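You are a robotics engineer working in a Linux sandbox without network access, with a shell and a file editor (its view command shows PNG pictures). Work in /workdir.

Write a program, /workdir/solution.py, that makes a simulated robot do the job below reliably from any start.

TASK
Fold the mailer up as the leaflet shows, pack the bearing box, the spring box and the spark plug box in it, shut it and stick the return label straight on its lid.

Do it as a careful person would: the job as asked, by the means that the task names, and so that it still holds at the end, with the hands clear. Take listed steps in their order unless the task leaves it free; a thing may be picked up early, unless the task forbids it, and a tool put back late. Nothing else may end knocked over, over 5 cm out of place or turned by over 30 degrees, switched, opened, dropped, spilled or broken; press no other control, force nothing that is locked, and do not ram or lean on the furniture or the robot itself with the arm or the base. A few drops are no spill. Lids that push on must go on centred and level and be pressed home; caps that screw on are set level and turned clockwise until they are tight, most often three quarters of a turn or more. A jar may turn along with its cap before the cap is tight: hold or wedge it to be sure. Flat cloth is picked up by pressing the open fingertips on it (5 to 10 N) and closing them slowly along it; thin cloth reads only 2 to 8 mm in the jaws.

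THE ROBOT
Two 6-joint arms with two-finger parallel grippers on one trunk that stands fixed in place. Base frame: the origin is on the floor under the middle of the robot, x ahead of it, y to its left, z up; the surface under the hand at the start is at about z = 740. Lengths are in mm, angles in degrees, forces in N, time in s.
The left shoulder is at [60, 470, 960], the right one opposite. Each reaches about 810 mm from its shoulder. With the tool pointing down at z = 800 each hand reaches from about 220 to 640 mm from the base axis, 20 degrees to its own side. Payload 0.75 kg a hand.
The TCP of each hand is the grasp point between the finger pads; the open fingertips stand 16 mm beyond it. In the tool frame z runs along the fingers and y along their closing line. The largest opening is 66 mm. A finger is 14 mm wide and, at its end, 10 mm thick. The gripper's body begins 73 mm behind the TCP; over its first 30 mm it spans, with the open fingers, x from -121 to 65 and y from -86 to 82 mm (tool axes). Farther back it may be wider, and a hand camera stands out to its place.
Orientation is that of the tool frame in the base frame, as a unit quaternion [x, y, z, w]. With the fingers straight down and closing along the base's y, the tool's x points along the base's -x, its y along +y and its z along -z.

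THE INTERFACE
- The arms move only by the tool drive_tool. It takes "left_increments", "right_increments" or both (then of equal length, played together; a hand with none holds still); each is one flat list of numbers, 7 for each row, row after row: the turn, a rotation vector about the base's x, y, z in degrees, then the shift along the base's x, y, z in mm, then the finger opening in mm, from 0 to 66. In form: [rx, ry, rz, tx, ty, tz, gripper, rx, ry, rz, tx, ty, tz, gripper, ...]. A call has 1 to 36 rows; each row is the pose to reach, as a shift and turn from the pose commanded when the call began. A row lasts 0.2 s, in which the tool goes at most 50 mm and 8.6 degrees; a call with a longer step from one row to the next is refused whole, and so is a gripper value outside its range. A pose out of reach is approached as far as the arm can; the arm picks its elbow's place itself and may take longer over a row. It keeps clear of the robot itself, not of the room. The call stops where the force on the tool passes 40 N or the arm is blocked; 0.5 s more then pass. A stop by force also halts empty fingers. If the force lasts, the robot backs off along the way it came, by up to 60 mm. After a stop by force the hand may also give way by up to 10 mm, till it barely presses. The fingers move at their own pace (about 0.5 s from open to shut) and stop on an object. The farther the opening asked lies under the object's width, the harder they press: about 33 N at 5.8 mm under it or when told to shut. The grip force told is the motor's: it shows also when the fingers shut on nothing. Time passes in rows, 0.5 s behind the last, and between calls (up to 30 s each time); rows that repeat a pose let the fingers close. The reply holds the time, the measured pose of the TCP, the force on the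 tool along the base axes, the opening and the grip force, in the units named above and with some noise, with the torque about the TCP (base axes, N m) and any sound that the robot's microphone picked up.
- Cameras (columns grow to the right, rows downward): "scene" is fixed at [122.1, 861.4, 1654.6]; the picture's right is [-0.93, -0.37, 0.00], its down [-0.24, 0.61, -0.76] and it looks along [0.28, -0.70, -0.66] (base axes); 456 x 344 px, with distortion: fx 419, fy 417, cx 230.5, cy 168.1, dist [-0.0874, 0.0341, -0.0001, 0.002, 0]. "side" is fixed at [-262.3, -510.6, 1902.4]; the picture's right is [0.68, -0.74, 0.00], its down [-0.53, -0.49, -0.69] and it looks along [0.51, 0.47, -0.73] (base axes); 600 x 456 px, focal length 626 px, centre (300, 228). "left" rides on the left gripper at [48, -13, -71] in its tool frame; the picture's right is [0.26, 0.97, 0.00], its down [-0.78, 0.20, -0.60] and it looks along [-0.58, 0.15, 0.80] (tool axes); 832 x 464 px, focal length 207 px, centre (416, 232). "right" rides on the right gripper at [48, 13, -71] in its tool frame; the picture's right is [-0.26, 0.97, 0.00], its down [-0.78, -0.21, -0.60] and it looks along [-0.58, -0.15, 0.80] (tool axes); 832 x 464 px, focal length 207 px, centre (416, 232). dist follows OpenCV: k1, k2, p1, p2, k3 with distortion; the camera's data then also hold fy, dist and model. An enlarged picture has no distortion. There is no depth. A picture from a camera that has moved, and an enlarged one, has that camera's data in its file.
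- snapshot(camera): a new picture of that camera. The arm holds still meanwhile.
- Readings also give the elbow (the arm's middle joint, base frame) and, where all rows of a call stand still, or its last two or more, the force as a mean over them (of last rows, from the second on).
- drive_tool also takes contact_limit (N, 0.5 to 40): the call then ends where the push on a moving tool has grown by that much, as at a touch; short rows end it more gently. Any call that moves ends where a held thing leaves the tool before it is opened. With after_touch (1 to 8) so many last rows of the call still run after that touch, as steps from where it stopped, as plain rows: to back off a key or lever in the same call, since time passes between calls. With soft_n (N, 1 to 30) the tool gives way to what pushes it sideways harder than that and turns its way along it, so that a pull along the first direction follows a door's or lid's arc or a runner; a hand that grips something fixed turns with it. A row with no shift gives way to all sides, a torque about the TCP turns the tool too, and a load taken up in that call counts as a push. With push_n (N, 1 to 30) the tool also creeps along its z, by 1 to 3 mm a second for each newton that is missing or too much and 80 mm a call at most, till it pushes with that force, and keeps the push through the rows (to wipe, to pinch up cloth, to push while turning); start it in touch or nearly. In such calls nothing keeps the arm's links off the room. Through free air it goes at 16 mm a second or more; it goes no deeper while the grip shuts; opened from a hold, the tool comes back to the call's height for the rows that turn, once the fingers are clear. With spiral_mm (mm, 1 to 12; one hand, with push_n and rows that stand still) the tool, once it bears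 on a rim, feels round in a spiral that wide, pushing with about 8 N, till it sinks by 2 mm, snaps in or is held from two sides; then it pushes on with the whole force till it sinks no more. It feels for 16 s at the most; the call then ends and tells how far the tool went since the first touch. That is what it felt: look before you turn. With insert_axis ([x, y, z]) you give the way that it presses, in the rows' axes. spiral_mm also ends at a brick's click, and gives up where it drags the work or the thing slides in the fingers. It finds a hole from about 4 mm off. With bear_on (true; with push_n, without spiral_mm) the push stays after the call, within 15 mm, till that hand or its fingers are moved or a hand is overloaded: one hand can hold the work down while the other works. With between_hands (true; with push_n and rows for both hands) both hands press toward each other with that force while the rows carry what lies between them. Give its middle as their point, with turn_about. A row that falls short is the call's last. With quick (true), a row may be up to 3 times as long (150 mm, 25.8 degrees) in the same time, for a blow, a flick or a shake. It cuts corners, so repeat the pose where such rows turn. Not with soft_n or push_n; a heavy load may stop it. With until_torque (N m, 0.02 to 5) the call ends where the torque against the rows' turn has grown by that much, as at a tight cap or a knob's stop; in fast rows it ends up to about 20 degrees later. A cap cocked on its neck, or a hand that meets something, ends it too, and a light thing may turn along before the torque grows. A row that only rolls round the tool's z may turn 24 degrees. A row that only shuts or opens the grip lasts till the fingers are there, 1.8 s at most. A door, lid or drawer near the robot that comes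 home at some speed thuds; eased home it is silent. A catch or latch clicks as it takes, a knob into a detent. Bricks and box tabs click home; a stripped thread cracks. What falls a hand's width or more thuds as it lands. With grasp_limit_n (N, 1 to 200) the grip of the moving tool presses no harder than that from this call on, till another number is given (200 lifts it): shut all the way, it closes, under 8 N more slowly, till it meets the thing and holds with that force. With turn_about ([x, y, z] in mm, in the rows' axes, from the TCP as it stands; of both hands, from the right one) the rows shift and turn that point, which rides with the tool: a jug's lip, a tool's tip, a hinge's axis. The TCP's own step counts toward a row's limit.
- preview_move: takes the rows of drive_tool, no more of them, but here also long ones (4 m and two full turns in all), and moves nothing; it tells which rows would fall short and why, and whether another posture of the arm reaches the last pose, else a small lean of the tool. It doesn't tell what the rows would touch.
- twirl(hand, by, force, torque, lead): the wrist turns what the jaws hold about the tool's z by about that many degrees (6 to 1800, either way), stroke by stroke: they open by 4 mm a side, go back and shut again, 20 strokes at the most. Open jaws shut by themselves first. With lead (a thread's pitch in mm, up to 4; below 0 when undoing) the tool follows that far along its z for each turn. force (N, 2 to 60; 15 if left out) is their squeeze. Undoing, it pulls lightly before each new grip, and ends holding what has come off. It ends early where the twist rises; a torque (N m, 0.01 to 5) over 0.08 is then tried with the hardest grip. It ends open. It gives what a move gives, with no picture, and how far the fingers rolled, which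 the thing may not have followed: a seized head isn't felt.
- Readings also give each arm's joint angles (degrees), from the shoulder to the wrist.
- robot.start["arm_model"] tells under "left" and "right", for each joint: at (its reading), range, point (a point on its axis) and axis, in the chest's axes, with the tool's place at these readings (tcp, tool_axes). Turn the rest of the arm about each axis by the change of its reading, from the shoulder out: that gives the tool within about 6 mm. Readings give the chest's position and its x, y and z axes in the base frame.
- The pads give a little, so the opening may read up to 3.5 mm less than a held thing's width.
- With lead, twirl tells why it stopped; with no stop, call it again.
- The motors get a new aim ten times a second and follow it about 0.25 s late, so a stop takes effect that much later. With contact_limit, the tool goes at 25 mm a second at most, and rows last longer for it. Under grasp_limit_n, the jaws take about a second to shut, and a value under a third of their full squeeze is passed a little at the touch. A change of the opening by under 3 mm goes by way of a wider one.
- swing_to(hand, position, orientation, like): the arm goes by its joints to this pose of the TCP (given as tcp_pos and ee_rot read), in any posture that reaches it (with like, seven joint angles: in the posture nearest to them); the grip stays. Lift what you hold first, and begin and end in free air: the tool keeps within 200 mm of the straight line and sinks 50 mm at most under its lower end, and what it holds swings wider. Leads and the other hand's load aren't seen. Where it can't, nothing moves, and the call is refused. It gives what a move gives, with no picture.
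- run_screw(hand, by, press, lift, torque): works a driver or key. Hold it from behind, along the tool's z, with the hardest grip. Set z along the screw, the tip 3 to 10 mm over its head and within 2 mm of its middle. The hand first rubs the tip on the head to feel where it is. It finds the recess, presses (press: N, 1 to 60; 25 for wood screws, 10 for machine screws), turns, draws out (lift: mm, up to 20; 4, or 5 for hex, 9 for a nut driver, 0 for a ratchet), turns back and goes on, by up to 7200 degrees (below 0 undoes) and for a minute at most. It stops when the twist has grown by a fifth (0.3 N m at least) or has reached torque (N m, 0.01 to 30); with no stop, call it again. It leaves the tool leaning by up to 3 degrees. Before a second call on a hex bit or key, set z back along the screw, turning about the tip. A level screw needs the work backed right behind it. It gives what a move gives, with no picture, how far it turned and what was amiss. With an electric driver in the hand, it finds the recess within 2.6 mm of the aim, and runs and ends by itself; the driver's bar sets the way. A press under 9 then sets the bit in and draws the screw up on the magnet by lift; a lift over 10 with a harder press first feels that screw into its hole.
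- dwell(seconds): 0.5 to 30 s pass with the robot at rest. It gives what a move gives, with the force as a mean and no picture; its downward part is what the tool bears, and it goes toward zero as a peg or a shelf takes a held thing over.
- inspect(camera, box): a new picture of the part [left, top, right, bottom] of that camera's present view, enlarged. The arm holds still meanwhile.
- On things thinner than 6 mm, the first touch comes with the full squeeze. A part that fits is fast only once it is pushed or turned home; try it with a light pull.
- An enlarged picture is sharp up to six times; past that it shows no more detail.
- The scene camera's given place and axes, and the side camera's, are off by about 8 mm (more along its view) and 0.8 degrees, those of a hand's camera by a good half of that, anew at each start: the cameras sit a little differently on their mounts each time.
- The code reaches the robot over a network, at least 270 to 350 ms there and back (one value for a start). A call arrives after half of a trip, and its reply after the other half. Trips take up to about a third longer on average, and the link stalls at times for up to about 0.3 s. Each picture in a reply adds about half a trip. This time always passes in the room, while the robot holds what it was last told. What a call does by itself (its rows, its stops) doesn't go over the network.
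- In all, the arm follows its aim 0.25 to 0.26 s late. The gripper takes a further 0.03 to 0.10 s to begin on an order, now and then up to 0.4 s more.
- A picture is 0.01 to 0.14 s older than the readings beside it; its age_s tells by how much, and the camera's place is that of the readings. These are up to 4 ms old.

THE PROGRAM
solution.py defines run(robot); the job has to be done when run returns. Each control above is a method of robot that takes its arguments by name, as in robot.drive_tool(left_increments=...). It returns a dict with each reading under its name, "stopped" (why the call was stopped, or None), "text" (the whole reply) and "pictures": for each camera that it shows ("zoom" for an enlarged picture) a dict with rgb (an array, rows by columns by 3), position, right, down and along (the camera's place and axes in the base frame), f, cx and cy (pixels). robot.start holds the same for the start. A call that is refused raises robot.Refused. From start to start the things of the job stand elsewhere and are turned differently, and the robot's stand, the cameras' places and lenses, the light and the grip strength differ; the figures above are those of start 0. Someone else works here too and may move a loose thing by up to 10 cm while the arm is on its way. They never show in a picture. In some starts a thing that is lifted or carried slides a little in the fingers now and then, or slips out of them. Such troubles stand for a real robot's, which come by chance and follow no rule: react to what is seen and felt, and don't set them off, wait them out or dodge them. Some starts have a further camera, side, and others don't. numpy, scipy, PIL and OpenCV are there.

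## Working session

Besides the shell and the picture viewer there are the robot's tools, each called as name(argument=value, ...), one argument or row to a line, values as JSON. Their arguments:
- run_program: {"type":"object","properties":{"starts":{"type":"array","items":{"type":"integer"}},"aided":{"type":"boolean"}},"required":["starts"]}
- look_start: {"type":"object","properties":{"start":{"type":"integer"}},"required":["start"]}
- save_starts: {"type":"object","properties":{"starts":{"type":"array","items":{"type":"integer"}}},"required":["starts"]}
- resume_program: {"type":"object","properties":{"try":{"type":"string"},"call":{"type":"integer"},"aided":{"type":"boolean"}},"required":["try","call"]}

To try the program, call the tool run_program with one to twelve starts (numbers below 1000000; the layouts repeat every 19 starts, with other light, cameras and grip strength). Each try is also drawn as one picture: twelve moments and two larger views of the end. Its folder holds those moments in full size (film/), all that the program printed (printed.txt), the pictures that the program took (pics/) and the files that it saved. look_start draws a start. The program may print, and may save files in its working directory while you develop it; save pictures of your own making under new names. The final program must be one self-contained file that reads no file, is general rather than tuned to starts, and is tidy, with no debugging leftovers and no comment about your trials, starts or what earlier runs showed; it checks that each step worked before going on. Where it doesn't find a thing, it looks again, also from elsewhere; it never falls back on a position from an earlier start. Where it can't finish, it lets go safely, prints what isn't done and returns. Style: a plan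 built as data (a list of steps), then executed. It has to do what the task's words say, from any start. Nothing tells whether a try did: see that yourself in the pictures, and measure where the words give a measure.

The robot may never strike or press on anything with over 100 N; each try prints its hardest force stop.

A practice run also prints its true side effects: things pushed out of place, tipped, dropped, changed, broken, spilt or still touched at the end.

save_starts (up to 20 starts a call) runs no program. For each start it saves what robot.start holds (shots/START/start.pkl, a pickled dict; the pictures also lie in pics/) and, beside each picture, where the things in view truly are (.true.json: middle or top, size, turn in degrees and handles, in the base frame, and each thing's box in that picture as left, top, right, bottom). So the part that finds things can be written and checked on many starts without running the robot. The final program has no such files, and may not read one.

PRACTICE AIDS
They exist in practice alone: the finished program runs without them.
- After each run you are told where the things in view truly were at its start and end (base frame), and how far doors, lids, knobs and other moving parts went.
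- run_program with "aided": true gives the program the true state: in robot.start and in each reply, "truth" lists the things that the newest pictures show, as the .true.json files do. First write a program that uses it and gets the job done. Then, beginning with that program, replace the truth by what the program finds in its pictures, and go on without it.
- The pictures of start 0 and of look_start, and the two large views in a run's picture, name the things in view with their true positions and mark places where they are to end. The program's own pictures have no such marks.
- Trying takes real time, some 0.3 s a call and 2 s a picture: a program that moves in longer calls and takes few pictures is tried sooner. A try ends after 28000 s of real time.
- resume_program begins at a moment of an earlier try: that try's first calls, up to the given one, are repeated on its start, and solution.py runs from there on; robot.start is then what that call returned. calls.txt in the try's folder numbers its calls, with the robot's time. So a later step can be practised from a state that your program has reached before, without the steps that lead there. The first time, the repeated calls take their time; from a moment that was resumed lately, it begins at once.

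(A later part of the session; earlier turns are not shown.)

```bash
cd /workdir; cat s/c_see.py s/c_watch.py
```

```text
# ---------------------------------------------------------------- seeing

PLATFORM = block((-150, 178), (-620, 620), (770, 835))
ARM_ERRORS = vec([1.5] * 6 + [0.45] * 3 + [3] * 3 + [0.5])


def ramp(x, low, high):
    """From -1 at low to 1 at high."""
    return np.clip((2 * x - low - high) / (high - low), -1, 1)


def polygon(uv):
    return (np.clip(uv, -2e4, 2e4) * 16).round().astype(np.int32)


class View:
    """A picture, its camera's true place as far as that is known, and how like each kind of thing its pixels are."""

    def __init__(self, picture):
        self.R = np.column_stack([picture['right'], picture['down'], picture['along']])
        self.position, self.f, self.centre = vec(picture['position']), picture['f'], vec(picture['cx'], picture['cy']) - 0.5
        rgb = picture['rgb'].astype(np.float32)
        grey = np.median(rgb[abs(rgb.sum(2) - 210) < 130], axis=0)
        rgb *= (grey.mean() / grey).astype(np.float32)
        self.card = np.sqrt(np.maximum(rgb[..., 0] - 0.7 * np.maximum(rgb[..., 2], 2 * rgb[..., 2] - 160), 0) + 10)
        red, green, blue = cv2.split(cv2.GaussianBlur(rgb, (0, 0), 0.7))
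        total = red + green + blue + 20
        warm, leafy = (red - blue) / total, (2 * green - red - blue) / total
        self.like = {'mailer': np.minimum(ramp(warm, 0.04, 0.1), ramp(leafy, 0.11, 0.07)),
                     'bearing box': ramp(warm, -0.07, -0.14),
                     'spring box': np.minimum(ramp(leafy, 0.05, 0.11), ramp(warm, 0.1, 0.06)),
                     'spark plug box': np.minimum(ramp(leafy, 0.055, 0.1), ramp(warm, 0.06, 0.11)),
                     'paper': np.minimum(ramp(total / grey.sum(), 1.7, 2.2), ramp(abs(warm), 0.09, 0.05))}
        self.clear, self.swell = np.ones(total.shape, np.uint8), 0.0

    def moved(self, change):
        """The same picture from a camera that is turned and shifted a little."""
        view = copy.copy(self)
        view.R, view.position = turn(change[:3]) @ self.R, self.position + change[3:]
        return view

    def depth(self, points):
        return (points - self.position) @ self.R[:, 2]

    def project(self, points):
        local = (points - self.position) @ self.R
        return local[..., :2] / np.maximum(local[..., 2:], 1) * self.f + self.centre

    def outline(self, corners):
        """The outline in the picture of a convex body, as far as it lies before the camera."""
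        depth = self.depth(corners) - 5
        ahead, behind, a, b = corners[depth > 0], corners[depth <= 0], depth[depth > 0], depth[depth <= 0]
        cut = ahead[:, None] + (behind - ahead[:, None]) * (a[:, None] / (a[:, None] - b))[..., None]
        return cv2.convexHull(polygon(self.project(np.vstack([ahead, cut.reshape(-1, 3)])))) if len(ahead) else None

    def hide(self, bodies):
        """Leave out what lies behind these convex bodies."""
        for outline in map(self.outline, bodies):
            if outline is not None:
                cv2.fillConvexPoly(self.clear, outline, 0, shift=4)
        self.clear = cv2.erode(self.clear, np.ones((9, 9), np.uint8))
        self.like = {thing: like * self.clear for thing, like in self.like.items()}

    def sample(self, image, uv):
        return cv2.remap(image, uv.astype(np.float32), None, cv2.INTER_LINEAR)


def plan_view(views, thing, z, corner, cells, cell):
    """How like the thing each spot of the level z looks, from -1 to 1; columns run along x and rows along y."""
    x, y = np.meshgrid(*(c + np.arange(n) * cell for c, n in zip(corner, cells)))
    pixels = [view.project(np.dstack([x, y, x * 0 + z])) for view in views]
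    seen = sum(view.sample(view.like[thing], uv) for view, uv in zip(views, pixels))
    return (seen / (0.2 + sum(view.sample(view.clear, uv) for view, uv in zip(views, pixels)))).astype(np.float32)


def search(views, thing, z, inside, outside, region, yaws, cell=4):
    """Where on the level z a flat shape fits best, and how well (up to 1).

    The thing is to be seen within the outlines `inside`, and not in the rest of those `outside`.
    """
    size = int(np.linalg.norm(np.vstack(outside)[:, :2], axis=1).max() / cell) + 2
    (x0, x1), (y0, y1) = region
    plan = plan_view(views, thing, z, vec(x0, y0) - size * cell, vec(x1 - x0, y1 - y0) // cell + 2 * size + 1, cell)
    best = None, -1
    for yaw in yaws:
        shape = np.zeros((2 * size + 1,) * 2, np.float32)
        for value, outlines in ((-1, outside), (1, inside)):
            for outline in outlines:
                cv2.fillPoly(shape, [polygon((outline @ turn(Z * yaw).T)[:, :2] / cell + size)], value, shift=4)
        shape /= np.where(shape > 0, (shape > 0).sum(), (shape < 0).sum()) * 2
        _, score, _, (column, row) = cv2.minMaxLoc(cv2.matchTemplate(plan, shape, cv2.TM_CCORR))
        if score > best[1]:
            best = Frame(x0 + column * cell, y0 + row * cell, yaw), score
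    return best


def measure(views, thing, body, place):
    """Fit the outline of a convex body that lies near this place; also tells the share of its outline that is seen."""
    for reach in (12, 8, 5, 4):
        edges, steps = [], np.linspace(-reach, reach, 25)
        for view in views:
            ring = ConvexHull(view.project(place.out(body))).vertices
            points = np.vstack([np.linspace(a, b, 13)[1:-1] for a, b in zip(body[ring], body[np.roll(ring, -1)])])
            uv = view.project(place.out(points))
            ahead = np.repeat(uv[1::11] - uv[::11], 11, 0)
            normal = ahead[:, ::-1] * (1, -1) / np.linalg.norm(ahead, axis=1, keepdims=True)
            seen = view.sample(view.like[thing], uv[:, None] + normal[:, None] * steps[:, None])
            found = (seen[:, :6].mean(1) > 0.3) & (seen[:, -3:].mean(1) < -0.3)
            edges.append((points, uv + normal * seen.mean(1)[:, None] * reach, normal, found))

        def errors(x):
            return np.concatenate([(((view.project(place.moved(*x[:3]).out(points)) - uv) * normal).sum(1) + x[3]) * found
                                   for view, (points, uv, normal, found) in zip(views, edges)] + [x * (0.02, 0.02, 0.02, 0.3)])
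        fit = least_squares(errors, np.zeros(4), loss='cauchy', f_scale=reach / 6)
        place = place.moved(*fit.x[:3])
    return place, np.mean((abs(fit.fun[:-4]) < 2) & np.concatenate([e[-1] for e in edges]))


def rectangle(length, width):
    return np.array([(x * length / 2, y * width / 2, 0) for x, y in ((-1, -1), (1, -1), (1, 1), (-1, 1))])


def grown(outline, margin):
    """A convex outline round this one, about `margin` away."""
    points = (outline[:, None] + np.array([polar(a) for a in range(0, 360, 30)]) * margin).reshape(-1, 3)
    return points[ConvexHull(points[:, :2]).vertices]


def make_rim():
    """Samples along all panels' edges: their panel, place, outward direction, and the hinge that they lie on, or 0."""
    rim = []
    for i, (*_, outline) in enumerate(PANELS.values()):
        for a, b in zip(outline, np.roll(outline, -1, 0)):
            out, n = unit(np.cross(b - a, Z)), int(np.linalg.norm(b - a) / 6)
            for p in (a + (b - a) * (k + 0.5) / n for k in range(n)):
                beyond = panel_at(p[:2] + out[:2] * 1.5)
                rim.append((i, p, out, max(i, beyond) if beyond >= 0 else 0))
    return [np.array(column) for column in zip(*rim)]


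def panel_at(xy):
    column, row = np.moveaxis(np.clip(xy + 300.5, 0, 599).astype(int), -1, 0)
    return BLANK[row, column]


OUTLINES = [outline for *_, outline in PANELS.values()]
BLANK = np.full((600, 600), -1, np.int16)
for number, panel_outline in enumerate(OUTLINES):
    cv2.fillPoly(BLANK, [polygon(panel_outline[:, :2] + 300)], number, shift=4)
RIM_PANEL, RIM_POINT, RIM_OUT, RIM_HINGE = make_rim()


class Shape:
    """The mailer at a place, with its hinges at these angles."""

    def __init__(self, place, angles):
        placed = fold_up(angles).values()
        self.place, self.angles = place, angles
        self.R, self.shift = place.R @ np.array([R for R, _ in placed]), place.out([t for _, t in placed])

    def points(self, panels, flat):
        return np.einsum('nij,nj->ni', self.R[panels], flat) + self.shift[panels]

    def eyes(self, view):
        """The camera's place in each panel's flat frame."""
        return np.einsum('ki,kij->kj', view.position - self.shift, self.R)

    def cast(self, view, points):
        """How far beyond each point the line of sight to it first meets the mailer."""
        eyes, rays = self.eyes(view)[:, None], (points - view.position) @ self.R
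        part = (CARD / 2 - eyes[..., 2]) / (rays[..., 2] + 1e-9)
        met = panel_at(eyes[..., :2] + rays[..., :2] * part[..., None]) == np.arange(len(PANELS))[:, None]
        return (np.where(met & (part > 0), part, np.inf).min(0) - 1) * np.linalg.norm(rays[0], axis=1)

    def rim(self, view):
        """The edges in sight: panel, flat place, pixel, outward direction there, length, and whether card lies beyond."""
        sight = self.eyes(view)[RIM_PANEL] - RIM_POINT
        inside, bent = sight[:, 2] > 0, np.array([bend_of(name, self.angles) > 25 for name in PANELS])
        cut_shows = ((sight * RIM_OUT).sum(1) > 0) & ((self.R[RIM_PANEL, 2] * RIM_OUT).sum(1) > 0.4) & (RIM_HINGE == 0)
        flat = RIM_POINT + np.outer((inside ^ cut_shows) - 0.5, Z * CARD)
        points = self.points(RIM_PANEL, flat)
        uv = view.project(points)
        seen = ((RIM_HINGE == 0) | (bent[RIM_HINGE] & ~inside)) & (view.sample(view.clear, uv[None])[0] > 0)
        seen[seen] = self.cast(view, self.points(RIM_PANEL, RIM_POINT + RIM_OUT)[seen]) > -2.5
        panels, flat, uv, out = RIM_PANEL[seen], flat[seen], uv[seen], RIM_OUT[seen]
        ahead = view.project(self.points(panels, flat + np.cross(Z, out))) - uv
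        length = np.linalg.norm(ahead, axis=1) + 1e-9
        normal = ahead[:, ::-1] * (-1, 1) * ((inside[seen] * 2 - 1) / length)[:, None]
        depth = view.depth(points[seen])[:, None]
        beyond = view.position + np.column_stack([(uv + normal * 4 - view.centre) / view.f, np.ones(len(uv))]) * depth @ view.R.T
        return panels, flat, uv, normal, length, np.isfinite(self.cast(view, beyond))


def contrast(view, uv, normal, on_card, reach):
    """How strongly the picture shows an edge at each step along these normals."""
    steps = np.linspace(-reach, reach, 25)
    image = view.card if reach < 8 else cv2.blur(view.card, (int(reach / 8) * 2 + 1,) * 2)
    at, across = uv[:, None] + normal[:, None] * steps[:, None], normal[:, None] * max(0.9, reach / 10)
    drop = view.sample(image, at - across) - view.sample(image, at + across)
    return steps, np.where(on_card[:, None], abs(drop), drop) * view.sample(view.clear, at)


def find_edges(view, shape, reach):
    """For edges of the shape: panel, flat place, where the picture shows them, their normal there, and a weight."""
    panels, flat, uv, normal, length, on_card = shape.rim(view)
    if not len(uv):
        return panels, flat, uv, normal, length
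    steps, drop = contrast(view, uv, normal, on_card, reach)
    k = (drop * np.exp(-0.7 * (steps / reach) ** 2))[:, 1:-1].argmax(1) + 1
    a, b, c = (drop[np.arange(len(k)), k + i] for i in (-1, 0, 1))
    offset = steps[k] + np.clip((a - c) / np.minimum(a - 2 * b + c, -1e-6), -1, 1) * reach / 24
    weight = np.clip(b / 1.5 - 0.2, 0, 1) * np.minimum(length, 1) * np.where(on_card, 0.4, 1)
    return panels, flat, uv + normal * offset[:, None], normal, weight


def align(model, sigma, reaches):
    """Fit a model's numbers, zero with these deviations, to the edges. The model gives a shape and views for them.

    Returns the numbers, how uncertain they remain, and for each view the share of edges that it shows in their places.
    """
    x = np.zeros(len(sigma))
    for reach in reaches:
        shape, views = model(x)
        edges = [find_edges(view, shape, reach) for view in views]

        def errors(x):
            shape, views = model(x)
            return np.concatenate([((view.project(shape.points(panels, flat)) - uv) * normal).sum(1) + view.swell
                                   for view, (panels, flat, uv, normal, _) in zip(views, edges)])
        error, weight, scale = errors(x), np.concatenate([e[-1] for e in edges]), max(0.5, reach / 4)
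        slope = np.column_stack([(errors(x + d) - error) / 0.01 for d in np.eye(len(x)) * 0.01])
        step = x * 0
        for _ in range(5):
            weighted = slope.T * (weight / 6 / (scale ** 2 + (error + slope @ step) ** 2))
            spread = np.linalg.inv(weighted @ slope + np.diag(sigma ** -2.0))
            step = -spread @ (weighted @ error + x / sigma ** 2)
        x = x + step
    hits = np.split((abs(errors(x)) < 1) & (weight > 0), np.cumsum([len(e[-1]) for e in edges])[:-1])
    return x, np.sqrt(np.diag(spread)), np.array([(h.sum() + 5) / (len(h) + 10) for h in hits])


def cover(views, shape):
    """How much card the pictures show within the shape's outline, less what else they show there."""
    total = 0
    for view in views:
        mask = np.zeros_like(view.clear)
        for outline, R, shift in zip(OUTLINES, shape.R, shape.shift):
            cv2.fillPoly(mask, [polygon(view.project(outline @ R.T + shift))], 1, shift=4)
        total += cv2.mean(view.like['mailer'], mask)[0] * cv2.countNonZero(mask)
    return total


def likeness(views, shape):
    """The cover, and what the pictures show of the shape's edges."""
    total = cover(views, shape)
    for view in views:
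        _, _, uv, normal, length, on_card = shape.rim(view)
        if len(uv):
            steps, drop = contrast(view, uv, normal, on_card, 2.5)
            crowd = np.maximum(np.exp(-cdist(uv, uv, 'sqeuclidean') / 18) @ length / 1.25, 1)
            total += 30 * (np.clip((drop * (1 - (steps / 4) ** 2)).max(1) / 1.2, 0, 1) - 0.5) @ (length / crowd)
    return total


def shove(views, shape, strides):
    """Move the shape over the table till it covers the card in the pictures."""
    best = cover(views, shape)
    for stride in strides:
        for _ in range(12):
            tries = [Shape(shape.place.moved(*step), shape.angles) for step in np.vstack([np.eye(3), -np.eye(3)]) * stride * (1, 1, 0.4)]
            covers = [cover(views, other) for other in tries]
            if max(covers) <= best:
                break
            shape, best = tries[np.argmax(covers)], max(covers)
    return shape


def swivel(views, shape, hinge):
    """Turn one hinge to the angle that the pictures bear out best."""
    now = shape.angles[hinge]
    return max((Shape(shape.place, {**shape.angles, hinge: a}) for a in (now, *np.arange(-20 * ('ear' in hinge), 126, 4.0))),
               key=lambda other: likeness(views, other) - 2 * abs(other.angles[hinge] - now))


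def refine(views, shape, hinges, reaches):
    """Fit place and angles to the edges; also tells the share of the edges that are seen in their places."""
    def model(x):
        move, bend, cameras = np.split(x, (3, 3 + len(HINGES)))
        angles = {hinge: shape.angles[hinge] + a for hinge, a in zip(HINGES, bend)}
        return Shape(shape.place.moved(*move), angles), list(map(View.moved, views, cameras.reshape(-1, 6)))
    play = [8 if hinge in hinges else 3 if abs(shape.angles[hinge]) > 3 else 0.3 for hinge in HINGES]
    x, _, hits = align(model, np.r_[8, 8, 3, play, ([0.12] * 3 + [0.6] * 3) * len(views)], reaches)
    return model(x)[0], hits.mean()


def follow(views, shape, bends, doubtful):
    """The mailer as it is now, from how it was and how it may have been bent. Doubtful hinges may be at any angle."""
    fits = []
    for guess in ({}, bends)[:1 + bool(bends)]:
        fit = refine(views, shove(views, Shape(shape.place, {**shape.angles, **guess}), (20, 6)), bends, (10, 7, 5, 3))[0]
        for hinge in doubtful:
            fit = swivel(views, fit, hinge)
        fits.append(refine(views, fit, bends, (5, 3, 2, 2)))
    return max(fits, key=lambda fit: likeness(views, fit[0]))


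class Shot(View):
    """A hand camera's picture, with the robot's own parts left out."""

    def __init__(self, motion, hand):
        super().__init__(motion.robot.snapshot(camera=hand)['pictures'][hand])
        self.hand, self.q = hand, motion.arms[hand].read(motion.reply)
        p, R = forward(hand, self.q)
        self.mount = R.T @ self.R, (self.position - p) @ R
        self.hide(motion.bodies(hand)[:2] + motion.bodies(OTHER[hand]) + [PLATFORM])

    def corrected(self, errors):
        """The picture's true place, given the errors of the joints (6) and of the camera's mount (6), and its blur."""
        view, (p, R) = copy.copy(self), forward(self.hand, self.q + np.radians(errors[:6]))
        view.R, view.position = R @ turn(errors[6:9]) @ self.mount[0], p + R @ (self.mount[1] + errors[9:12])
        view.swell = errors[12]
        return view


def calibrate(shots):
    """From many pictures of the flat blank: its place, and the errors of both arms and their cameras."""
    rough, score = search(shots, 'mailer', TABLE, OUTLINES, [grown(outline, 30) for outline in OUTLINES],
                          ((180, 600), (-280, 250)), range(0, 360, 5), 8)

    def model(x):
        errors = dict(zip(HANDS, x[3:].reshape(2, -1)))
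        return Shape(rough.moved(*x[:3]), {}), [shot.corrected(errors[shot.hand]) for shot in shots]
    x, _, hits = align(model, np.r_[30, 30, 8, ARM_ERRORS, ARM_ERRORS], (40, 28, 20, 14, 10, 7, 5, 3, 2, 2))
    if score < 0.3 or np.median(hits) < 0.7:
        raise Failed('the flat mailer is not to be seen')
    return rough.moved(*x[:3]), dict(zip(HANDS, x[3:].reshape(2, -1)))


# ---------------------------------------------------------------- keeping track of things

BOXES = {'bearing box': (54, 54, 19), 'spring box': (75, 46, 18), 'spark plug box': (88, 24, 22)}
LABEL, FEEDER_TOP = rectangle(70, 80), 75.0
FEEDER = [block((-61, 61), (-19, 103), (-FEEDER_TOP, 0)), block((-35, 35), (-41, 0), (-FEEDER_TOP, 0))]
LEAFLET = np.vstack([block((-215, 215), (-3, 195), [0]), block((-215, 215), [132], [268])])
FAR_EYES = [(340, 260, 360, -90), (500, 300, 260, -40), (420, 290, 280, 165), (510, 270, 260, 70)]
NEAR_EYES = [(265, 30, 290, -95), (250, 30, 285, 136), (290, 135, 320, 20), (260, 75, 305, -40)]


def box_body(name):
    length, width, height = BOXES[name]
    return block((-length / 2, length / 2), (-width / 2, width / 2), (0, height))


def gaze(hand, x, y, height, roll, target=(375, 0)):
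    """Put the camera here and point it at a spot on the table; y counts toward the hand's own side."""
    out = -SIDE[hand]
    eye = vec(x, out * y, TABLE + height)
    R = aim(eye - (target[0], out * target[1], TABLE), polar(out * roll)) @ turn(Y * 14)
    return Key(eye - R @ vec(48, -out * 13, -87), R, 66, swing=True)


class Watching:
    """What is known of the things on the table, and how it is brought up to date.

    Poses on the mailer are in its frame: x to its right, y toward the lid, z up from the table.
    """

    def __init__(self, motion):
        self.m, self.errors = motion, None
        self.mailer = self.label = self.leaflet = None
        self.angles, self.boxes, self.views = dict.fromkeys(HINGES, 0.0), {}, []
        self.held, self.fresh, self.locked = None, False, {}

    def go(self, frame=None, carrying=False, **keys):
        self.fresh = False
        self.m.go(frame or self.mailer, keys, carrying)

    def where(self, hand):
        p, R = self.m.arms[hand].tips()
        return self.mailer.into(p), self.mailer.R.T @ R

    def shoot(self, *hands):
        self.m.wait(0.5)
        shots = [Shot(self.m, hand) for hand in hands]
        return [shot.corrected(self.errors[shot.hand]) for shot in shots] if self.errors else shots

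    def shoot_from(self, **eyes):
        self.go(WORLD, **{hand: [gaze(hand, *eye)] for hand, eye in eyes.items()})
        return self.shoot(*eyes)

    def overview(self):
        eye = 400, 330, 420, 180, (480, 250)
        return self.shoot_from(left=eye, right=eye)

    def survey(self):
        """Look at the flat blank from all round, which also shows the errors of the arms' readings; find the rest."""
        self.errors = None
        shots = self.overview()
        for left, right in [*zip(FAR_EYES, NEAR_EYES), *zip(NEAR_EYES[::-1], FAR_EYES[::-1]), (FAR_EYES[0],) * 2]:
            shots += self.shoot_from(left=left, right=right)
        self.mailer, self.errors = calibrate(shots)
        for hand, arm in self.m.arms.items():
            arm.offset = np.radians(self.errors[hand][:6])
            self.m.settle(hand)
        views = [shot.corrected(self.errors[shot.hand]) for shot in shots]
        self.leaflet, score = search(views, 'paper', TABLE, [rectangle(420, 16) + Y * 8], [rectangle(480, 40) - Y * 4],
                                     ((520, 900), (-250, 350)), range(-112, -67, 2))
        if score < 0.4:
            raise Failed('the leaflet is not to be seen')
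        self.find_label(views)
        for name in BOXES:
            self.find_box(name, views)

    def find_label(self, views):
        place, score = search(views, 'paper', TABLE + FEEDER_TOP, [LABEL], [grown(LABEL, 20)],
                              ((230, 760), (-600, -150)), range(-156, -22, 4))
        if score < 0.35:
            raise Failed('the label is not to be seen')
        self.label = measure(views, 'paper', LABEL, place.moved(z=FEEDER_TOP))[0]

    def find_box(self, name, views):
        length, width, height = BOXES[name]
        outline = rectangle(length, width)
        place, score = search(views, name, TABLE + height * 0.8, [outline], [grown(outline, 20)],
                              ((170, 850), (-450, 700)), range(0, 180, 6))
        if score < 0.3:
            raise Failed(f'the {name} is not to be seen')
        self.boxes[name], seen = measure(views, name, box_body(name), place)
        return seen

    def room(self, hand, p, R, opening=0, others=()):
        """How far a hand with its fingertips at p is from the limits of its joints and from what stands about."""
        reach = leeway(inverse(hand, p - R[:, 2] * TIP, R))
        about = [self.leaflet.out(LEAFLET), *map(self.label.out, FEEDER), PLATFORM + (10, 0, 10), *others]
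        return reach if reach < 0 else min(reach, distance(p + gripper_points(opening) @ R.T, about))

    def parked(self, hand, aslant=False):
        """Clear of the mailer, with the camera on it from the side or from a front corner."""
        s, square = SIDE[hand], turn(Z * (-90 - self.mailer.yaw))
        p, tilt, camera = ((195, -130, 275), (23, -25), -40) if aslant else ((215, -55, 245), (24, -8), 11)
        return Key(square @ (vec(p) * (s, 1, 1)), square @ aim(lean(*tilt) * (s, 1, 1), polar(camera) * (s, 1, 1)), 66, swing=True)

    def free_hands(self):
        return [hand for hand in HANDS if not self.held or self.held[0] != hand]

    def look(self, bends=None, doubtful=()):
        """Park the free hands and see where the mailer is and how it is folded; see `follow`."""
        hands, self.views = self.free_hands(), []
        for aslant in (False, True):
            self.go(**{hand: [self.parked(hand, aslant)] for hand in hands})
            self.views += self.shoot(*hands)
            if (aslant or not bends and len(hands) > 1) and self.track(bends or {}, doubtful):
                self.fresh = True
                return
        raise Failed('the mailer is not clearly seen')

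    def track(self, bends, doubtful):
        shape, seen = follow(self.views, Shape(self.mailer, self.angles), bends, doubtful)
        if seen > 0.55:
            self.mailer, self.angles = shape.place, {**shape.angles, **self.locked}
        return seen > 0.55
```

```bash
cd /workdir; cat s/d_fold.py
```

```text
# ---------------------------------------------------------------- folding

PRESS, CLAMP_PRESS = 26.0, 15.0
FLAP_ROOM = block((-265, 265), (-62, 74), [20])
EAR_ROOM = np.vstack([block((-288, 288), (-60, 105), [20]), block((-264, 264), (-135, 150), [20])])
DRAG_SPOTS = [(name.format(hand), (s * x, y), bonus) for hand, s in SIDE.items() for name, x, y, bonus in (
    ('{} inner', 203, 0, 25), ('{} inner', 200, 38, 0), ('{} outer', 135, 30, 0), ('{} wing', 118, 183, 0),
    ('{} front ear', 126, -84, 0), ('front', 45, -88, 0), ('tuck', 45, 258, 0))]


def along(a, points):
    """Linear interpolation in a table of {angle: value}."""
    return vec([np.interp(a, list(points), column) for column in np.array([vec(v) for v in points.values()]).T])


class Flap:
    """A flap on a level hinge, as the flank of the shut fingers lifts it by its edge.

    panel: where the edge is; hinge: a point on the hinge; way: where the flap points when flat;
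    reach: from there to the edge; stiff: the force that bends it; tilt: {angle: the hand's lean};
    camera: the side that the camera is on.
    """

    def __init__(self, panel, hinge, way, reach, stiff, tilt, camera):
        self.panel, self.hinge, self.way, self.reach = panel, vec(*hinge, CARD / 2), way, reach
        self.stiff, self.tilt, self.camera = stiff, tilt, camera

    def angle(self, angles):
        """How far round the hinge the edge has come."""
        R, t = fold_up(angles)[self.panel]
        edge = R @ (self.hinge + self.way * self.reach) + t - self.hinge
        return np.degrees(np.arctan2(edge[2], edge @ self.way))

    def key(self, a, depth=0, gap=0, rise=0, squeeze=0, bend=0, down=0, rows=2, swing=False):
        """The edge lies `depth` up the flank; once the flap leans over, the fingertip bears on its face."""
        out, round_ = self.way * cosd(a) + Z * sind(a), Z * cosd(a) - self.way * sind(a)
        R = aim(lean(*along(a, self.tilt)), self.camera)
        flank = -np.sign(R[:, 1] @ self.way)
        over = (R[:, 1] * flank * FLANK - R[:, 2]) @ round_ < 0
        r, depth = (self.reach - depth, 0) if over else (self.reach, depth)
        return Key(self.hinge + out * r - round_ * CARD / 2 + self.way * gap + Z * rise, R, 0,
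                   (round_ * bend - out * squeeze) * self.stiff - Z * down, rows,
                   (0, flank * (FINGER + FLANK * depth), -depth), swing)


LID_FLAP = Flap('left wing', (-113, 56.5), Y, 158, 1.8, {0: (-4, -8), 25: (-13, 0), 50: (-20, 12), 80: (-26, 14)}, -X + Y * 0.3)
FRONT_FLAP = Flap('front', (88, -56.5), -Y, 63, 4.5, {0: (0, 10), 34: (3, 8), 60: (9, 5), 100: (18, -5)}, X)
FRONT_WALL = Flap('front', (45, -56.5), -Y, 63, 4.5,
                  {45: (-10, 3), 75: (-15, 0), 100: (-15, -11), 125: (-15, -24), 151: (-20, -32)}, -X)
SIDE_FLAP = {hand: Flap(f'{hand} inner', (s * 169.7, -2), s * X, 63.3, 2.5, {0: (-s * 9, 0), 52: (-s * 7, 0)}, Y)
             for hand, s in SIDE.items()}


class Holding(Watching):
    """One hand keeps the mailer in place while the other works. A hold is (hand, the way to hold, its details)."""

    def press(self, hand, spot, tilt, camera):
        """Press the blank to the table at this spot."""
        body, p = lean(*tilt), vec(*spot, CARD + 1.5)
        R = aim(body, camera)
        return [Key((SIDE[hand] * 190, -25, 110), R, 0, swing=True), Key(p + body * 80 + Z * 8), Key(p + Z * 8),
                Key(p, rows=2), Key(p, push=-Z * PRESS, rows=3)]

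    def clamp(self, hand, x=42, tilt=36):
        """Take the front wall in the jaws and press the tray to the table with it."""
        s = SIDE[hand]
        body = lean(s * tilt, 0)
        p, R = vec(s * x, -56.5, 45), aim(body, -s * X)
        return [Key((s * 190, -100, 150), R, 44, swing=True), Key(p + body * 70 - Y * 44), Key(p + body * 50 - Y * 4),
                Key(p - Y * 4), Key(p, grip=0, rows=5), Key(rows=2), Key(push=-Z * CLAMP_PRESS, rows=3)]

    def steady(self, hand):
        """Press on top of a side wall, clear of the lid and its wing."""
        s = SIDE[hand]
        p, R = vec(s * 103, 0, 67.5), aim(lean(s * 38, 0), -s * X)
        return [Key(p + (s * 90, -20, 80), R, 0, swing=True), Key(p + (s * 8, 0, 25)), Key(p + Z * 3, rows=3),
                Key(p, push=(-s * 4, 0, -24), rows=4)]

    def let_go(self):
        if not self.held:
            return
        (hand, how, *_), self.held = self.held, None
        s, (p, R) = SIDE[hand], self.where(hand)
        if how == 'clamp':
            keys = [Key(rows=3), Key(grip=24, rows=3), Key(p - R[:, 2] * 50, rows=4), Key(p - R[:, 2] * 70 - Y * 44),
                    Key((s * 190, -100, 150))]
        else:
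            keys = [Key(rows=2), Key(p + Z * 12, rows=2), Key(p + Z * 12 - R[:, 2] * 80), Key((s * 190, -25, 140))]
        self.go(**{hand: keys})

    def secure(self, hold):
        """Have the mailer held this way or not at all, and know where it is."""
        if hold != self.held:
            self.let_go()
        if not self.fresh:
            self.look()
        if hold != self.held:
            (hand, how, *details), before = hold, self.mailer
            self.held = hold
            self.go(**{hand: getattr(self, how)(hand, *details)})
            self.look()
            if np.linalg.norm(self.mailer.origin - before.origin) > 10 or abs(wrap(self.mailer.yaw - before.yaw)) > 6:
                raise Failed('the mailer has moved')
            if how == 'clamp' and self.m.opening(hand) > 8:
                raise Failed('the front wall is not between the jaws')

    def both(self, hand, keys, inward=0):
        """Play these keys while the holding hand takes up their sideways push."""
        press = Z * self.m.arms[OTHER[hand]].push[2] + inward
        self.go(**{hand: keys, OTHER[hand]: [Key(push=press - k.push * (0.8, 0.8, 0), rows=k.rows) for k in keys]})


class Sliding(Holding):
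    """Moving the blank over the table."""

    def station(self, stage):
        """Where the mailer is to lie at a stage of the work: within reach, and clear of the leaflet and the feeder."""
        x, y, yaw = (355, 50, -69) if stage in ('back', 'front') else (370, 20, -92)
        while stage == 'back' and x > 280 and self.leaflet.into(Frame(x, y, yaw).out(PANELS['tuck'][3]))[:, 1].max() > -18:
            x -= 5
        needed, feeder = filled([EAR_ROOM if stage == 'ears' else FLAP_ROOM]), [self.label.out(part) for part in FEEDER]
        while y < 130 and distance(Frame(x, y, yaw).out(needed), feeder) < 8:
            y += 5
        return Frame(x, y, yaw)

    def glide(self, goal, part, steps):
        """The blank's places on this part of the way to the goal, as it turns about its middle."""
        a, b, spin = self.mailer.moved(y=50), goal.moved(y=50), wrap(goal.yaw - self.mailer.yaw)
        return [Frame(*(a.origin + (b.origin - a.origin) * t)[:2], a.yaw + spin * t).moved(y=-50)
                for t in np.linspace(0, part, steps)]

    def drag_spot(self, hand, places):
        """The path of the flat spot farthest to this hand's side that it can follow along these places, and its axes."""
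        placed, out = fold_up(self.angles), -SIDE[hand]
        paths = [(np.array([place.out((*spot, CARD + 3.5)) for place in places]), bonus) for name, spot, bonus in DRAG_SPOTS
                 if (placed[name][0] @ (*spot, 0) + placed[name][1])[2] < 4]
        slabs = [np.vstack([outline - Z * CARD / 2, outline + Z * CARD / 2]) @ R.T + t for outline, (R, t) in zip(OUTLINES, placed.values())]
        standing = [slab for slab in slabs if slab[:, 2].max() > 12]
        for path, _ in sorted(paths, key=lambda option: -min(out * option[0][:, 1]) - option[1])[:6]:
            marks = [(path[i] + Z * z, places[i]) for i, z in ((0, 90), (0, 0), (len(path) // 2, 0), (-1, 0), (-1, 90))]
            for tilt, camera in (((0, 25), -X), ((0, 25), X), ((-22, 0), -out * Y), ((-18, 0), out * Y),
                                 ((14, 20), -X), ((26, 24), -X - out * Y / 2), ((-6, 3), -X)):
                R = aim(lean(tilt[0], out * tilt[1]), camera)
                if (all(self.room(hand, p, R, 0, map(place.out, standing)) > 6 for p, place in marks)
                        and self.m.can(hand, WORLD, [Key(marks[0][0], R, swing=True), *(Key(p) for p, _ in marks)])):
                    return path, R
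        return None

    def drag(self, goal):
        """Slide the blank under two fingertips, as far toward the goal as they can take it in one go."""
        spin, shift = abs(wrap(goal.yaw - self.mailer.yaw)), np.linalg.norm(goal.origin - self.mailer.origin)
        for part in min(1.15, 60 / (spin + 1)) * 0.8 ** np.arange(10):
            places = self.glide(goal, part, int(part * np.hypot(shift / 4.5, spin / 1.3)) + 3)
            left, right = (self.drag_spot(hand, places) for hand in HANDS)
            if left and right and min(left[0][:, 1] - right[0][:, 1]) > 215:
                break
        else:
            raise Failed('no two spots of the blank are in reach')
        keys = {}
        for hand, (path, R) in zip(HANDS, (left, right)):
            pulls = [Key(b, push=unit(b - a + 1e-6) * 6.6 - Z * 12, rows=1) for a, b in zip(path, path[1:])]
            keys[hand] = [Key(path[0] + Z * 90, R, 0, swing=True), Key(path[0] + Z * 10, rows=4), Key(path[0], rows=2),
                          Key(path[0], push=-Z * 12, rows=3), *pulls, Key(push=pulls[-1].push, rows=2), Key(rows=3),
                          Key(path[-1] + Z * 90)]
        self.go(WORLD, **keys)
        self.mailer = self.glide(goal, part * 0.85, 2)[-1]

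    def lies_at(self, goal):
        miss = goal.origin - self.mailer.origin
        return abs(miss[0]) < 8 and abs(miss[1]) < 10 and abs(wrap(goal.yaw - self.mailer.yaw)) < 3.5

    def slide(self, stage):
        goal = self.station(stage)
        for _ in range(12):
            if self.lies_at(goal):
                return
            self.drag(goal)
            self.look()
        raise Failed('the blank does not slide into place')

    def carry(self, stage):
        """Move the tray by the wall that is in the jaws."""
        goal, hand = self.station(stage), self.held[0]
        for _ in range(3):
            if self.lies_at(goal):
                return
            p, R = self.where(hand)
            rows = int(max(np.linalg.norm(goal.out(p) - self.mailer.out(p)) / 8, abs(wrap(goal.yaw - self.mailer.yaw)) / 2)) + 3
            self.go(**{hand: [Key(p + Z, rows=3)]})
            self.go(goal, **{hand: [Key(p + Z, R, rows=rows), Key(p, rows=2), Key(push=-Z * CLAMP_PRESS, rows=3)]})
            self.mailer = goal
            self.look()
        raise Failed('the tray does not slide into place')


class Folding(Sliding):
    """Making a tray of the blank."""

    def nick(self, hand, flap, squeeze, angle):
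        """Slide the fingertip along the table up to the edge and lift it by friction, so that it stays a little up."""
        self.go(**{hand: [flap.key(0, gap=8, rise=90, rows=None, swing=True), flap.key(0, gap=8, rise=8, rows=None),
                          flap.key(0, gap=6, rise=2), flap.key(0, gap=5, down=3)]})
        self.both(hand, [flap.key(0, squeeze=squeeze / 2, down=3, rows=3), flap.key(0, squeeze=squeeze, down=2, rows=2),
                         flap.key(0, squeeze=squeeze)]
                  + [flap.key(a, squeeze=squeeze, bend=min(a / 14, 1)) for a in angle * vec(0.08, 0.18, 0.32, 0.5, 0.75, 1)]
                  + [flap.key(angle * 0.7, squeeze=squeeze * 0.7, bend=0.6), flap.key(angle * 0.45, squeeze=0.5),
                     flap.key(angle * 0.45, gap=12), flap.key(angle * 0.45, gap=15, rise=50, rows=3)])

    def reach_behind(self, hand, flap, depth):
        """Bring the fingertip down behind the raised edge; tells the flap's angle."""
        rest = flap.angle(self.angles)
        self.go(**{hand: [flap.key(rest, depth, gap=14, rise=60, rows=None, swing=True), flap.key(rest, depth, gap=12, rows=None)]})
        return rest

    def ease(self, hand, flap, start, end, depth):
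        """Let the flap come back to rest against the finger, and leave it."""
        self.both(hand, [flap.key(a, depth, rows=1) for a in np.linspace(start, end, int((start - end) / 9) + 2)[1:]]
                  + [flap.key(end, depth, gap=12), flap.key(end, depth, gap=15, rise=depth + 35)])

    def lift(self, hand, flap, angle, depth, squeeze, seconds):
        """Bend a nicked flap on to this angle and keep it there a while."""
        depth = min(depth, flap.reach * sind(flap.angle(self.angles)) - 1.5)
        start = self.reach_behind(hand, flap, depth)
        self.both(hand, [flap.key(start, depth, squeeze=squeeze / 2, rows=3)]
                  + [flap.key(a, depth, squeeze=squeeze * np.interp(a, (35, 75), (1, 0)), bend=min((a - start) / 25, 1))
                     for a in np.linspace(start, angle, int((angle - start) / 11) + 2)[1:]])
        self.m.wait(seconds)
        self.ease(hand, flap, angle, angle * 0.42, depth)

    def bear(self, panel, angles, spot, R, gap=0, force=2, rows=2, beside=()):
        """The shut fingers bear on the outer face of a panel, or of those beside it, with their tips at this spot."""
        placed = fold_up(angles)
        Rf, tf = placed[panel]
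        p, normal = Rf @ vec(*spot, 0) + tf, Rf[:, 2]
        off = stand_off(p, R, np.vstack([FACES[name] @ placed[name][0].T + placed[name][1] for name in (panel, *beside)]), -normal)
        return Key(p - normal * (off + gap), R, 0, normal * (0 if gap else force), rows)

    def set_back_wall(self):
        """Bend the back wall far over, so that it springs back to upright."""
        def key(a, bend=1, **how):
            x, y, bent, force, *tilt = along(a, {90: (-114, 198, 8, 2, -32, 22), 105: (-104, 176, 7, 2.5, -40, 24),
                                                 120: (-88, 148, 5, 3, -44, 26), 134: (-72, 112, 0, 5, -38, 24),
                                                 140: (-70, 109, 0, 5.5, -34, 20), 144: (-70, 109, 0, 10 + 2 * self.tries, -33, 19)})
            push = self.bear('back', {'back': a, 'lid': bent * bend}, (x, y), aim(lean(*tilt), LID_FLAP.camera),
                             force=force, beside=['lid', 'left wing'], **how)
            push.push -= Z * bend * np.interp(a, (110, 144), (0, 4))
            return push
        rest = min(self.reach_behind('left', LID_FLAP, 13), 80)
        self.both('left', [LID_FLAP.key(a, 13, squeeze=np.interp(a, (35, 75), (1, 0)), bend=(a - rest) / (85 - rest))
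                           for a in np.linspace(rest, 85, 7)] + [key(a) for a in (92, 100, 107, 114, 120, 125, 130, 134, 140, 144)])
        self.m.wait(15)
        end = key(82, 0, gap=12)
        self.go(left=[key(a, 0, gap=1, rows=1) for a in np.linspace(142, 88, 11)] + [end, Key(end.p + (-90, 0, 30))])

    def set_front_wall(self):
        rest = self.reach_behind('left', FRONT_WALL, 10)
        self.both('left', [FRONT_WALL.key(a, 10, bend=np.interp(a, (rest, 100, 140, 151), (0.1, 1, 1, 1.7)),
                                          squeeze=np.interp(a, (40, 80), (0.5, 0))) for a in np.linspace(rest, 151, 12)])
        self.m.wait(15)
        self.ease('left', FRONT_WALL, 151, 80, 10)

    def push_over(self, hand, key, start, angle):
        """Push a small flap from its angle far over, keep it there and let it come back to square."""
        out, first, last = X * SIDE[hand], key(start, gap=10), key(80, gap=12)
        self.go(**{hand: [Key(first.p + out * 50 + Z * 80, first.R, 0, swing=True), Key(first.p + out * 8 + Z * 22), first]
                   + [key(a) for a in np.linspace(start, angle, 12)]})
        self.m.wait(15)
        self.go(**{hand: [key(a, gap=2, rows=1) for a in np.linspace(angle, 85, 8)] + [last, Key(last.p + out * 25 + Z * 22), Key(last.p + out * 60 + Z * 70)]})

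    def fold_ear(self, hand, wall):
        s, w, ear = SIDE[hand], 1 if wall == 'back' else -1, f'{hand} {wall} ear'
        poses = {'front': {0: (-1, 47, 50), 80: (-12, 48, 3), 155: (0, 43, 21)},
                 'back': {0: (0, 42, -60), 80: (-20, 42, 6), 155: (-21, 37, -3)}}[wall]

        def key(a, **how):
            return self.bear(ear, {**self.angles, ear: a}, (s * (138 - w * 4), w * 74), slant(*along(a, poses), s), **how)
        self.push_over(hand, key, self.angles[ear], 155)

    def nudge_back_wall(self, hand):
        """Folding the ears has pushed the back wall out: stand it up again."""
        s = SIDE[hand]

        def key(a, **how):
            return self.bear(f'{hand} wing', {'back': a, 'lid': 3}, (s * 122, 178), slant(9, 20, 5, s), force=1, **how)
        start, end = key(min(66, self.angles['back'] - 4), gap=8), key(82, gap=8, rows=4)
        self.go(**{hand: [Key(start.p + (s * 90, 0, 30), start.R, 0, swing=True), start] + [key(a) for a in (72, 80, 88, 93, 93)]
                   + [end, Key(end.p + (s * 90, 0, 30))]})

    def side_key(self, hand, outer, top, inner, reach, tilt, grip=0, force=0, squeeze=0, gap=0, rows=2):
        """The inner finger bears on the inner wall, its tip `reach` from that wall's hinge."""
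        s, total = SIDE[hand], outer + top + inner
        Rf, tf = fold_up({f'{hand} outer': outer, f'{hand} top': top, f'{hand} inner': inner})[f'{hand} inner']
        R = turn(Y * s * tilt) @ aim(lean(0, -12), polar(90 - s * np.interp(total, (45, 70, 210, 240), (0, 15, 15, 0))))
        depth = 60 - reach if total + tilt < 105 else 0
        flank = (FINGER + FLANK * depth) * np.interp(total + tilt, (170, 190), (1, 0))
        p = Rf @ vec(s * (173.1 + reach + depth), -4, 0) + tf + X * s * gap
        return Key(p, R, grip, Rf[:, 2] * force - Rf[:, 0] * s * squeeze, rows,
                   (0, -s * np.sign(R[0, 1]) * (grip / 2 + flank), -depth))

    def side_path(self, hand, table):
        return [self.side_key(hand, *row) for (a, _), (b, n) in zip(table, table[1:])
                for row in np.linspace(a, b, n + 1)[1:]]

    def raise_side(self, hand):
        """Stand the side flap up by its edge, and let it spring back part of the way."""
        outer, curl = self.angles[f'{hand} outer'], self.angles[f'{hand} inner']
        start = self.side_key(hand, outer, curl, curl, 50, 4, gap=12, rows=None)
        self.go(**{hand: [Key(start.p + Z * 80, start.R, 0, at=start.at, swing=True), start]})
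        rising = [((2, 12, 26, 50, 6, 0, 2, 5), 4), ((13, 13, 28, 50, 10, 0, 2, 3), 3), ((45, 15, 32, 50, 16, 0, 2, 1), 4),
                  ((88, 17, 36, 52, 16, 0, 2, 0), 6)]
        self.both(hand, self.side_path(hand, [((outer, curl, curl, 50, 4, 0, 0, 0), 0), ((outer, curl, curl, 50, 4, 0, 0, 6), 2),
                                              *(row for row in rising if row[0][0] > outer - 10)]))
        self.m.wait(4)
        end = self.side_key(hand, 44, 8, 20, 50, 16, gap=14)
        self.both(hand, self.side_path(hand, [rising[-1], ((44, 8, 20, 50, 16, 0, 0, 0), 8)]) + [end, Key(end.p + Z * 40, at=end.at)])

    def roll_side(self, hand):
        """Roll the side over the ears. The push begins close to the narrow top, so that the hinge under it creases first."""
        s, outer, curl = SIDE[hand], self.angles[f'{hand} outer'], self.angles[f'{hand} inner']
        top, inner = curl * 0.7, curl * 1.3
        start = self.side_key(hand, outer, top, inner, 12, 9, 56)
        self.go(**{hand: [Key(start.p + (s * 14, 0, 70), start.R, 56, at=start.at, swing=True), Key(start.p + (s * 10, 0, 8), at=start.at)]})
        path = [((outer, top, inner, 12, 9, 56, 0, 0), 0), ((outer, top, inner, 12, 9, 56, 3, 0), 3),
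                ((90, top + 8, inner + 4, 12, 14, 56, 6, -1), 6), ((91, 64, inner + 8, 12, 14, 56, 11, -2), 5),
                ((91, 97, min(inner + 8, 56), 13, 8, 56, 12, -2), 5)]
        self.both(hand, self.side_path(hand, path))
        self.m.wait(4)
        self.go(**{hand: self.side_path(hand, [path[-1], ((90, 96, 54, 32, 4, 44, 5, 0), 4), ((90, 90, 68, 45, -2, 30, 4, 0), 3)])})
        self.lock_side(hand)

    def lock_side(self, hand):
        """Pinch the double wall and rock the jaws, which draws the inner wall down, till its tabs click home."""
        s = SIDE[hand]

        def key(tilt, grip, rows):
            return Key((s * 99, -5, 36), turn(Y * s * tilt) @ aim(lean(0, -12), Y), grip, rows=rows, at=(0, 0, -14))
        for tilt in (7, 10, 13):
            self.go(**{hand: [key(tilt, 24, 3), key(tilt, 0, 5), key(tilt, 0, 1), key(-4 - tilt, 0, 7), key(-4 - tilt, 0, 2)]})
            if 'click' in self.m.heard:
                break
        self.go(**{hand: [key(0, 12, 3), key(0, 30, 3)]})
        self.seat_side(hand)

    def seat_side(self, hand):
        """Press on the fold till the tabs are home."""
        s = SIDE[hand]
        p, R = vec(s * 99, -6, 67.5), aim(lean(0, -12), Y)
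        self.go(**{hand: [Key(p + (s, 0, 22), R), Key(p + Z * 15, grip=0, rows=4), Key(p + Z * 3, rows=3), Key(p, push=-Z * 28, rows=6),
                          Key(push=-Z * 28, rows=6), Key(p + Z * 2, rows=3), Key(p + (s * 20, 0, 50))]})
```

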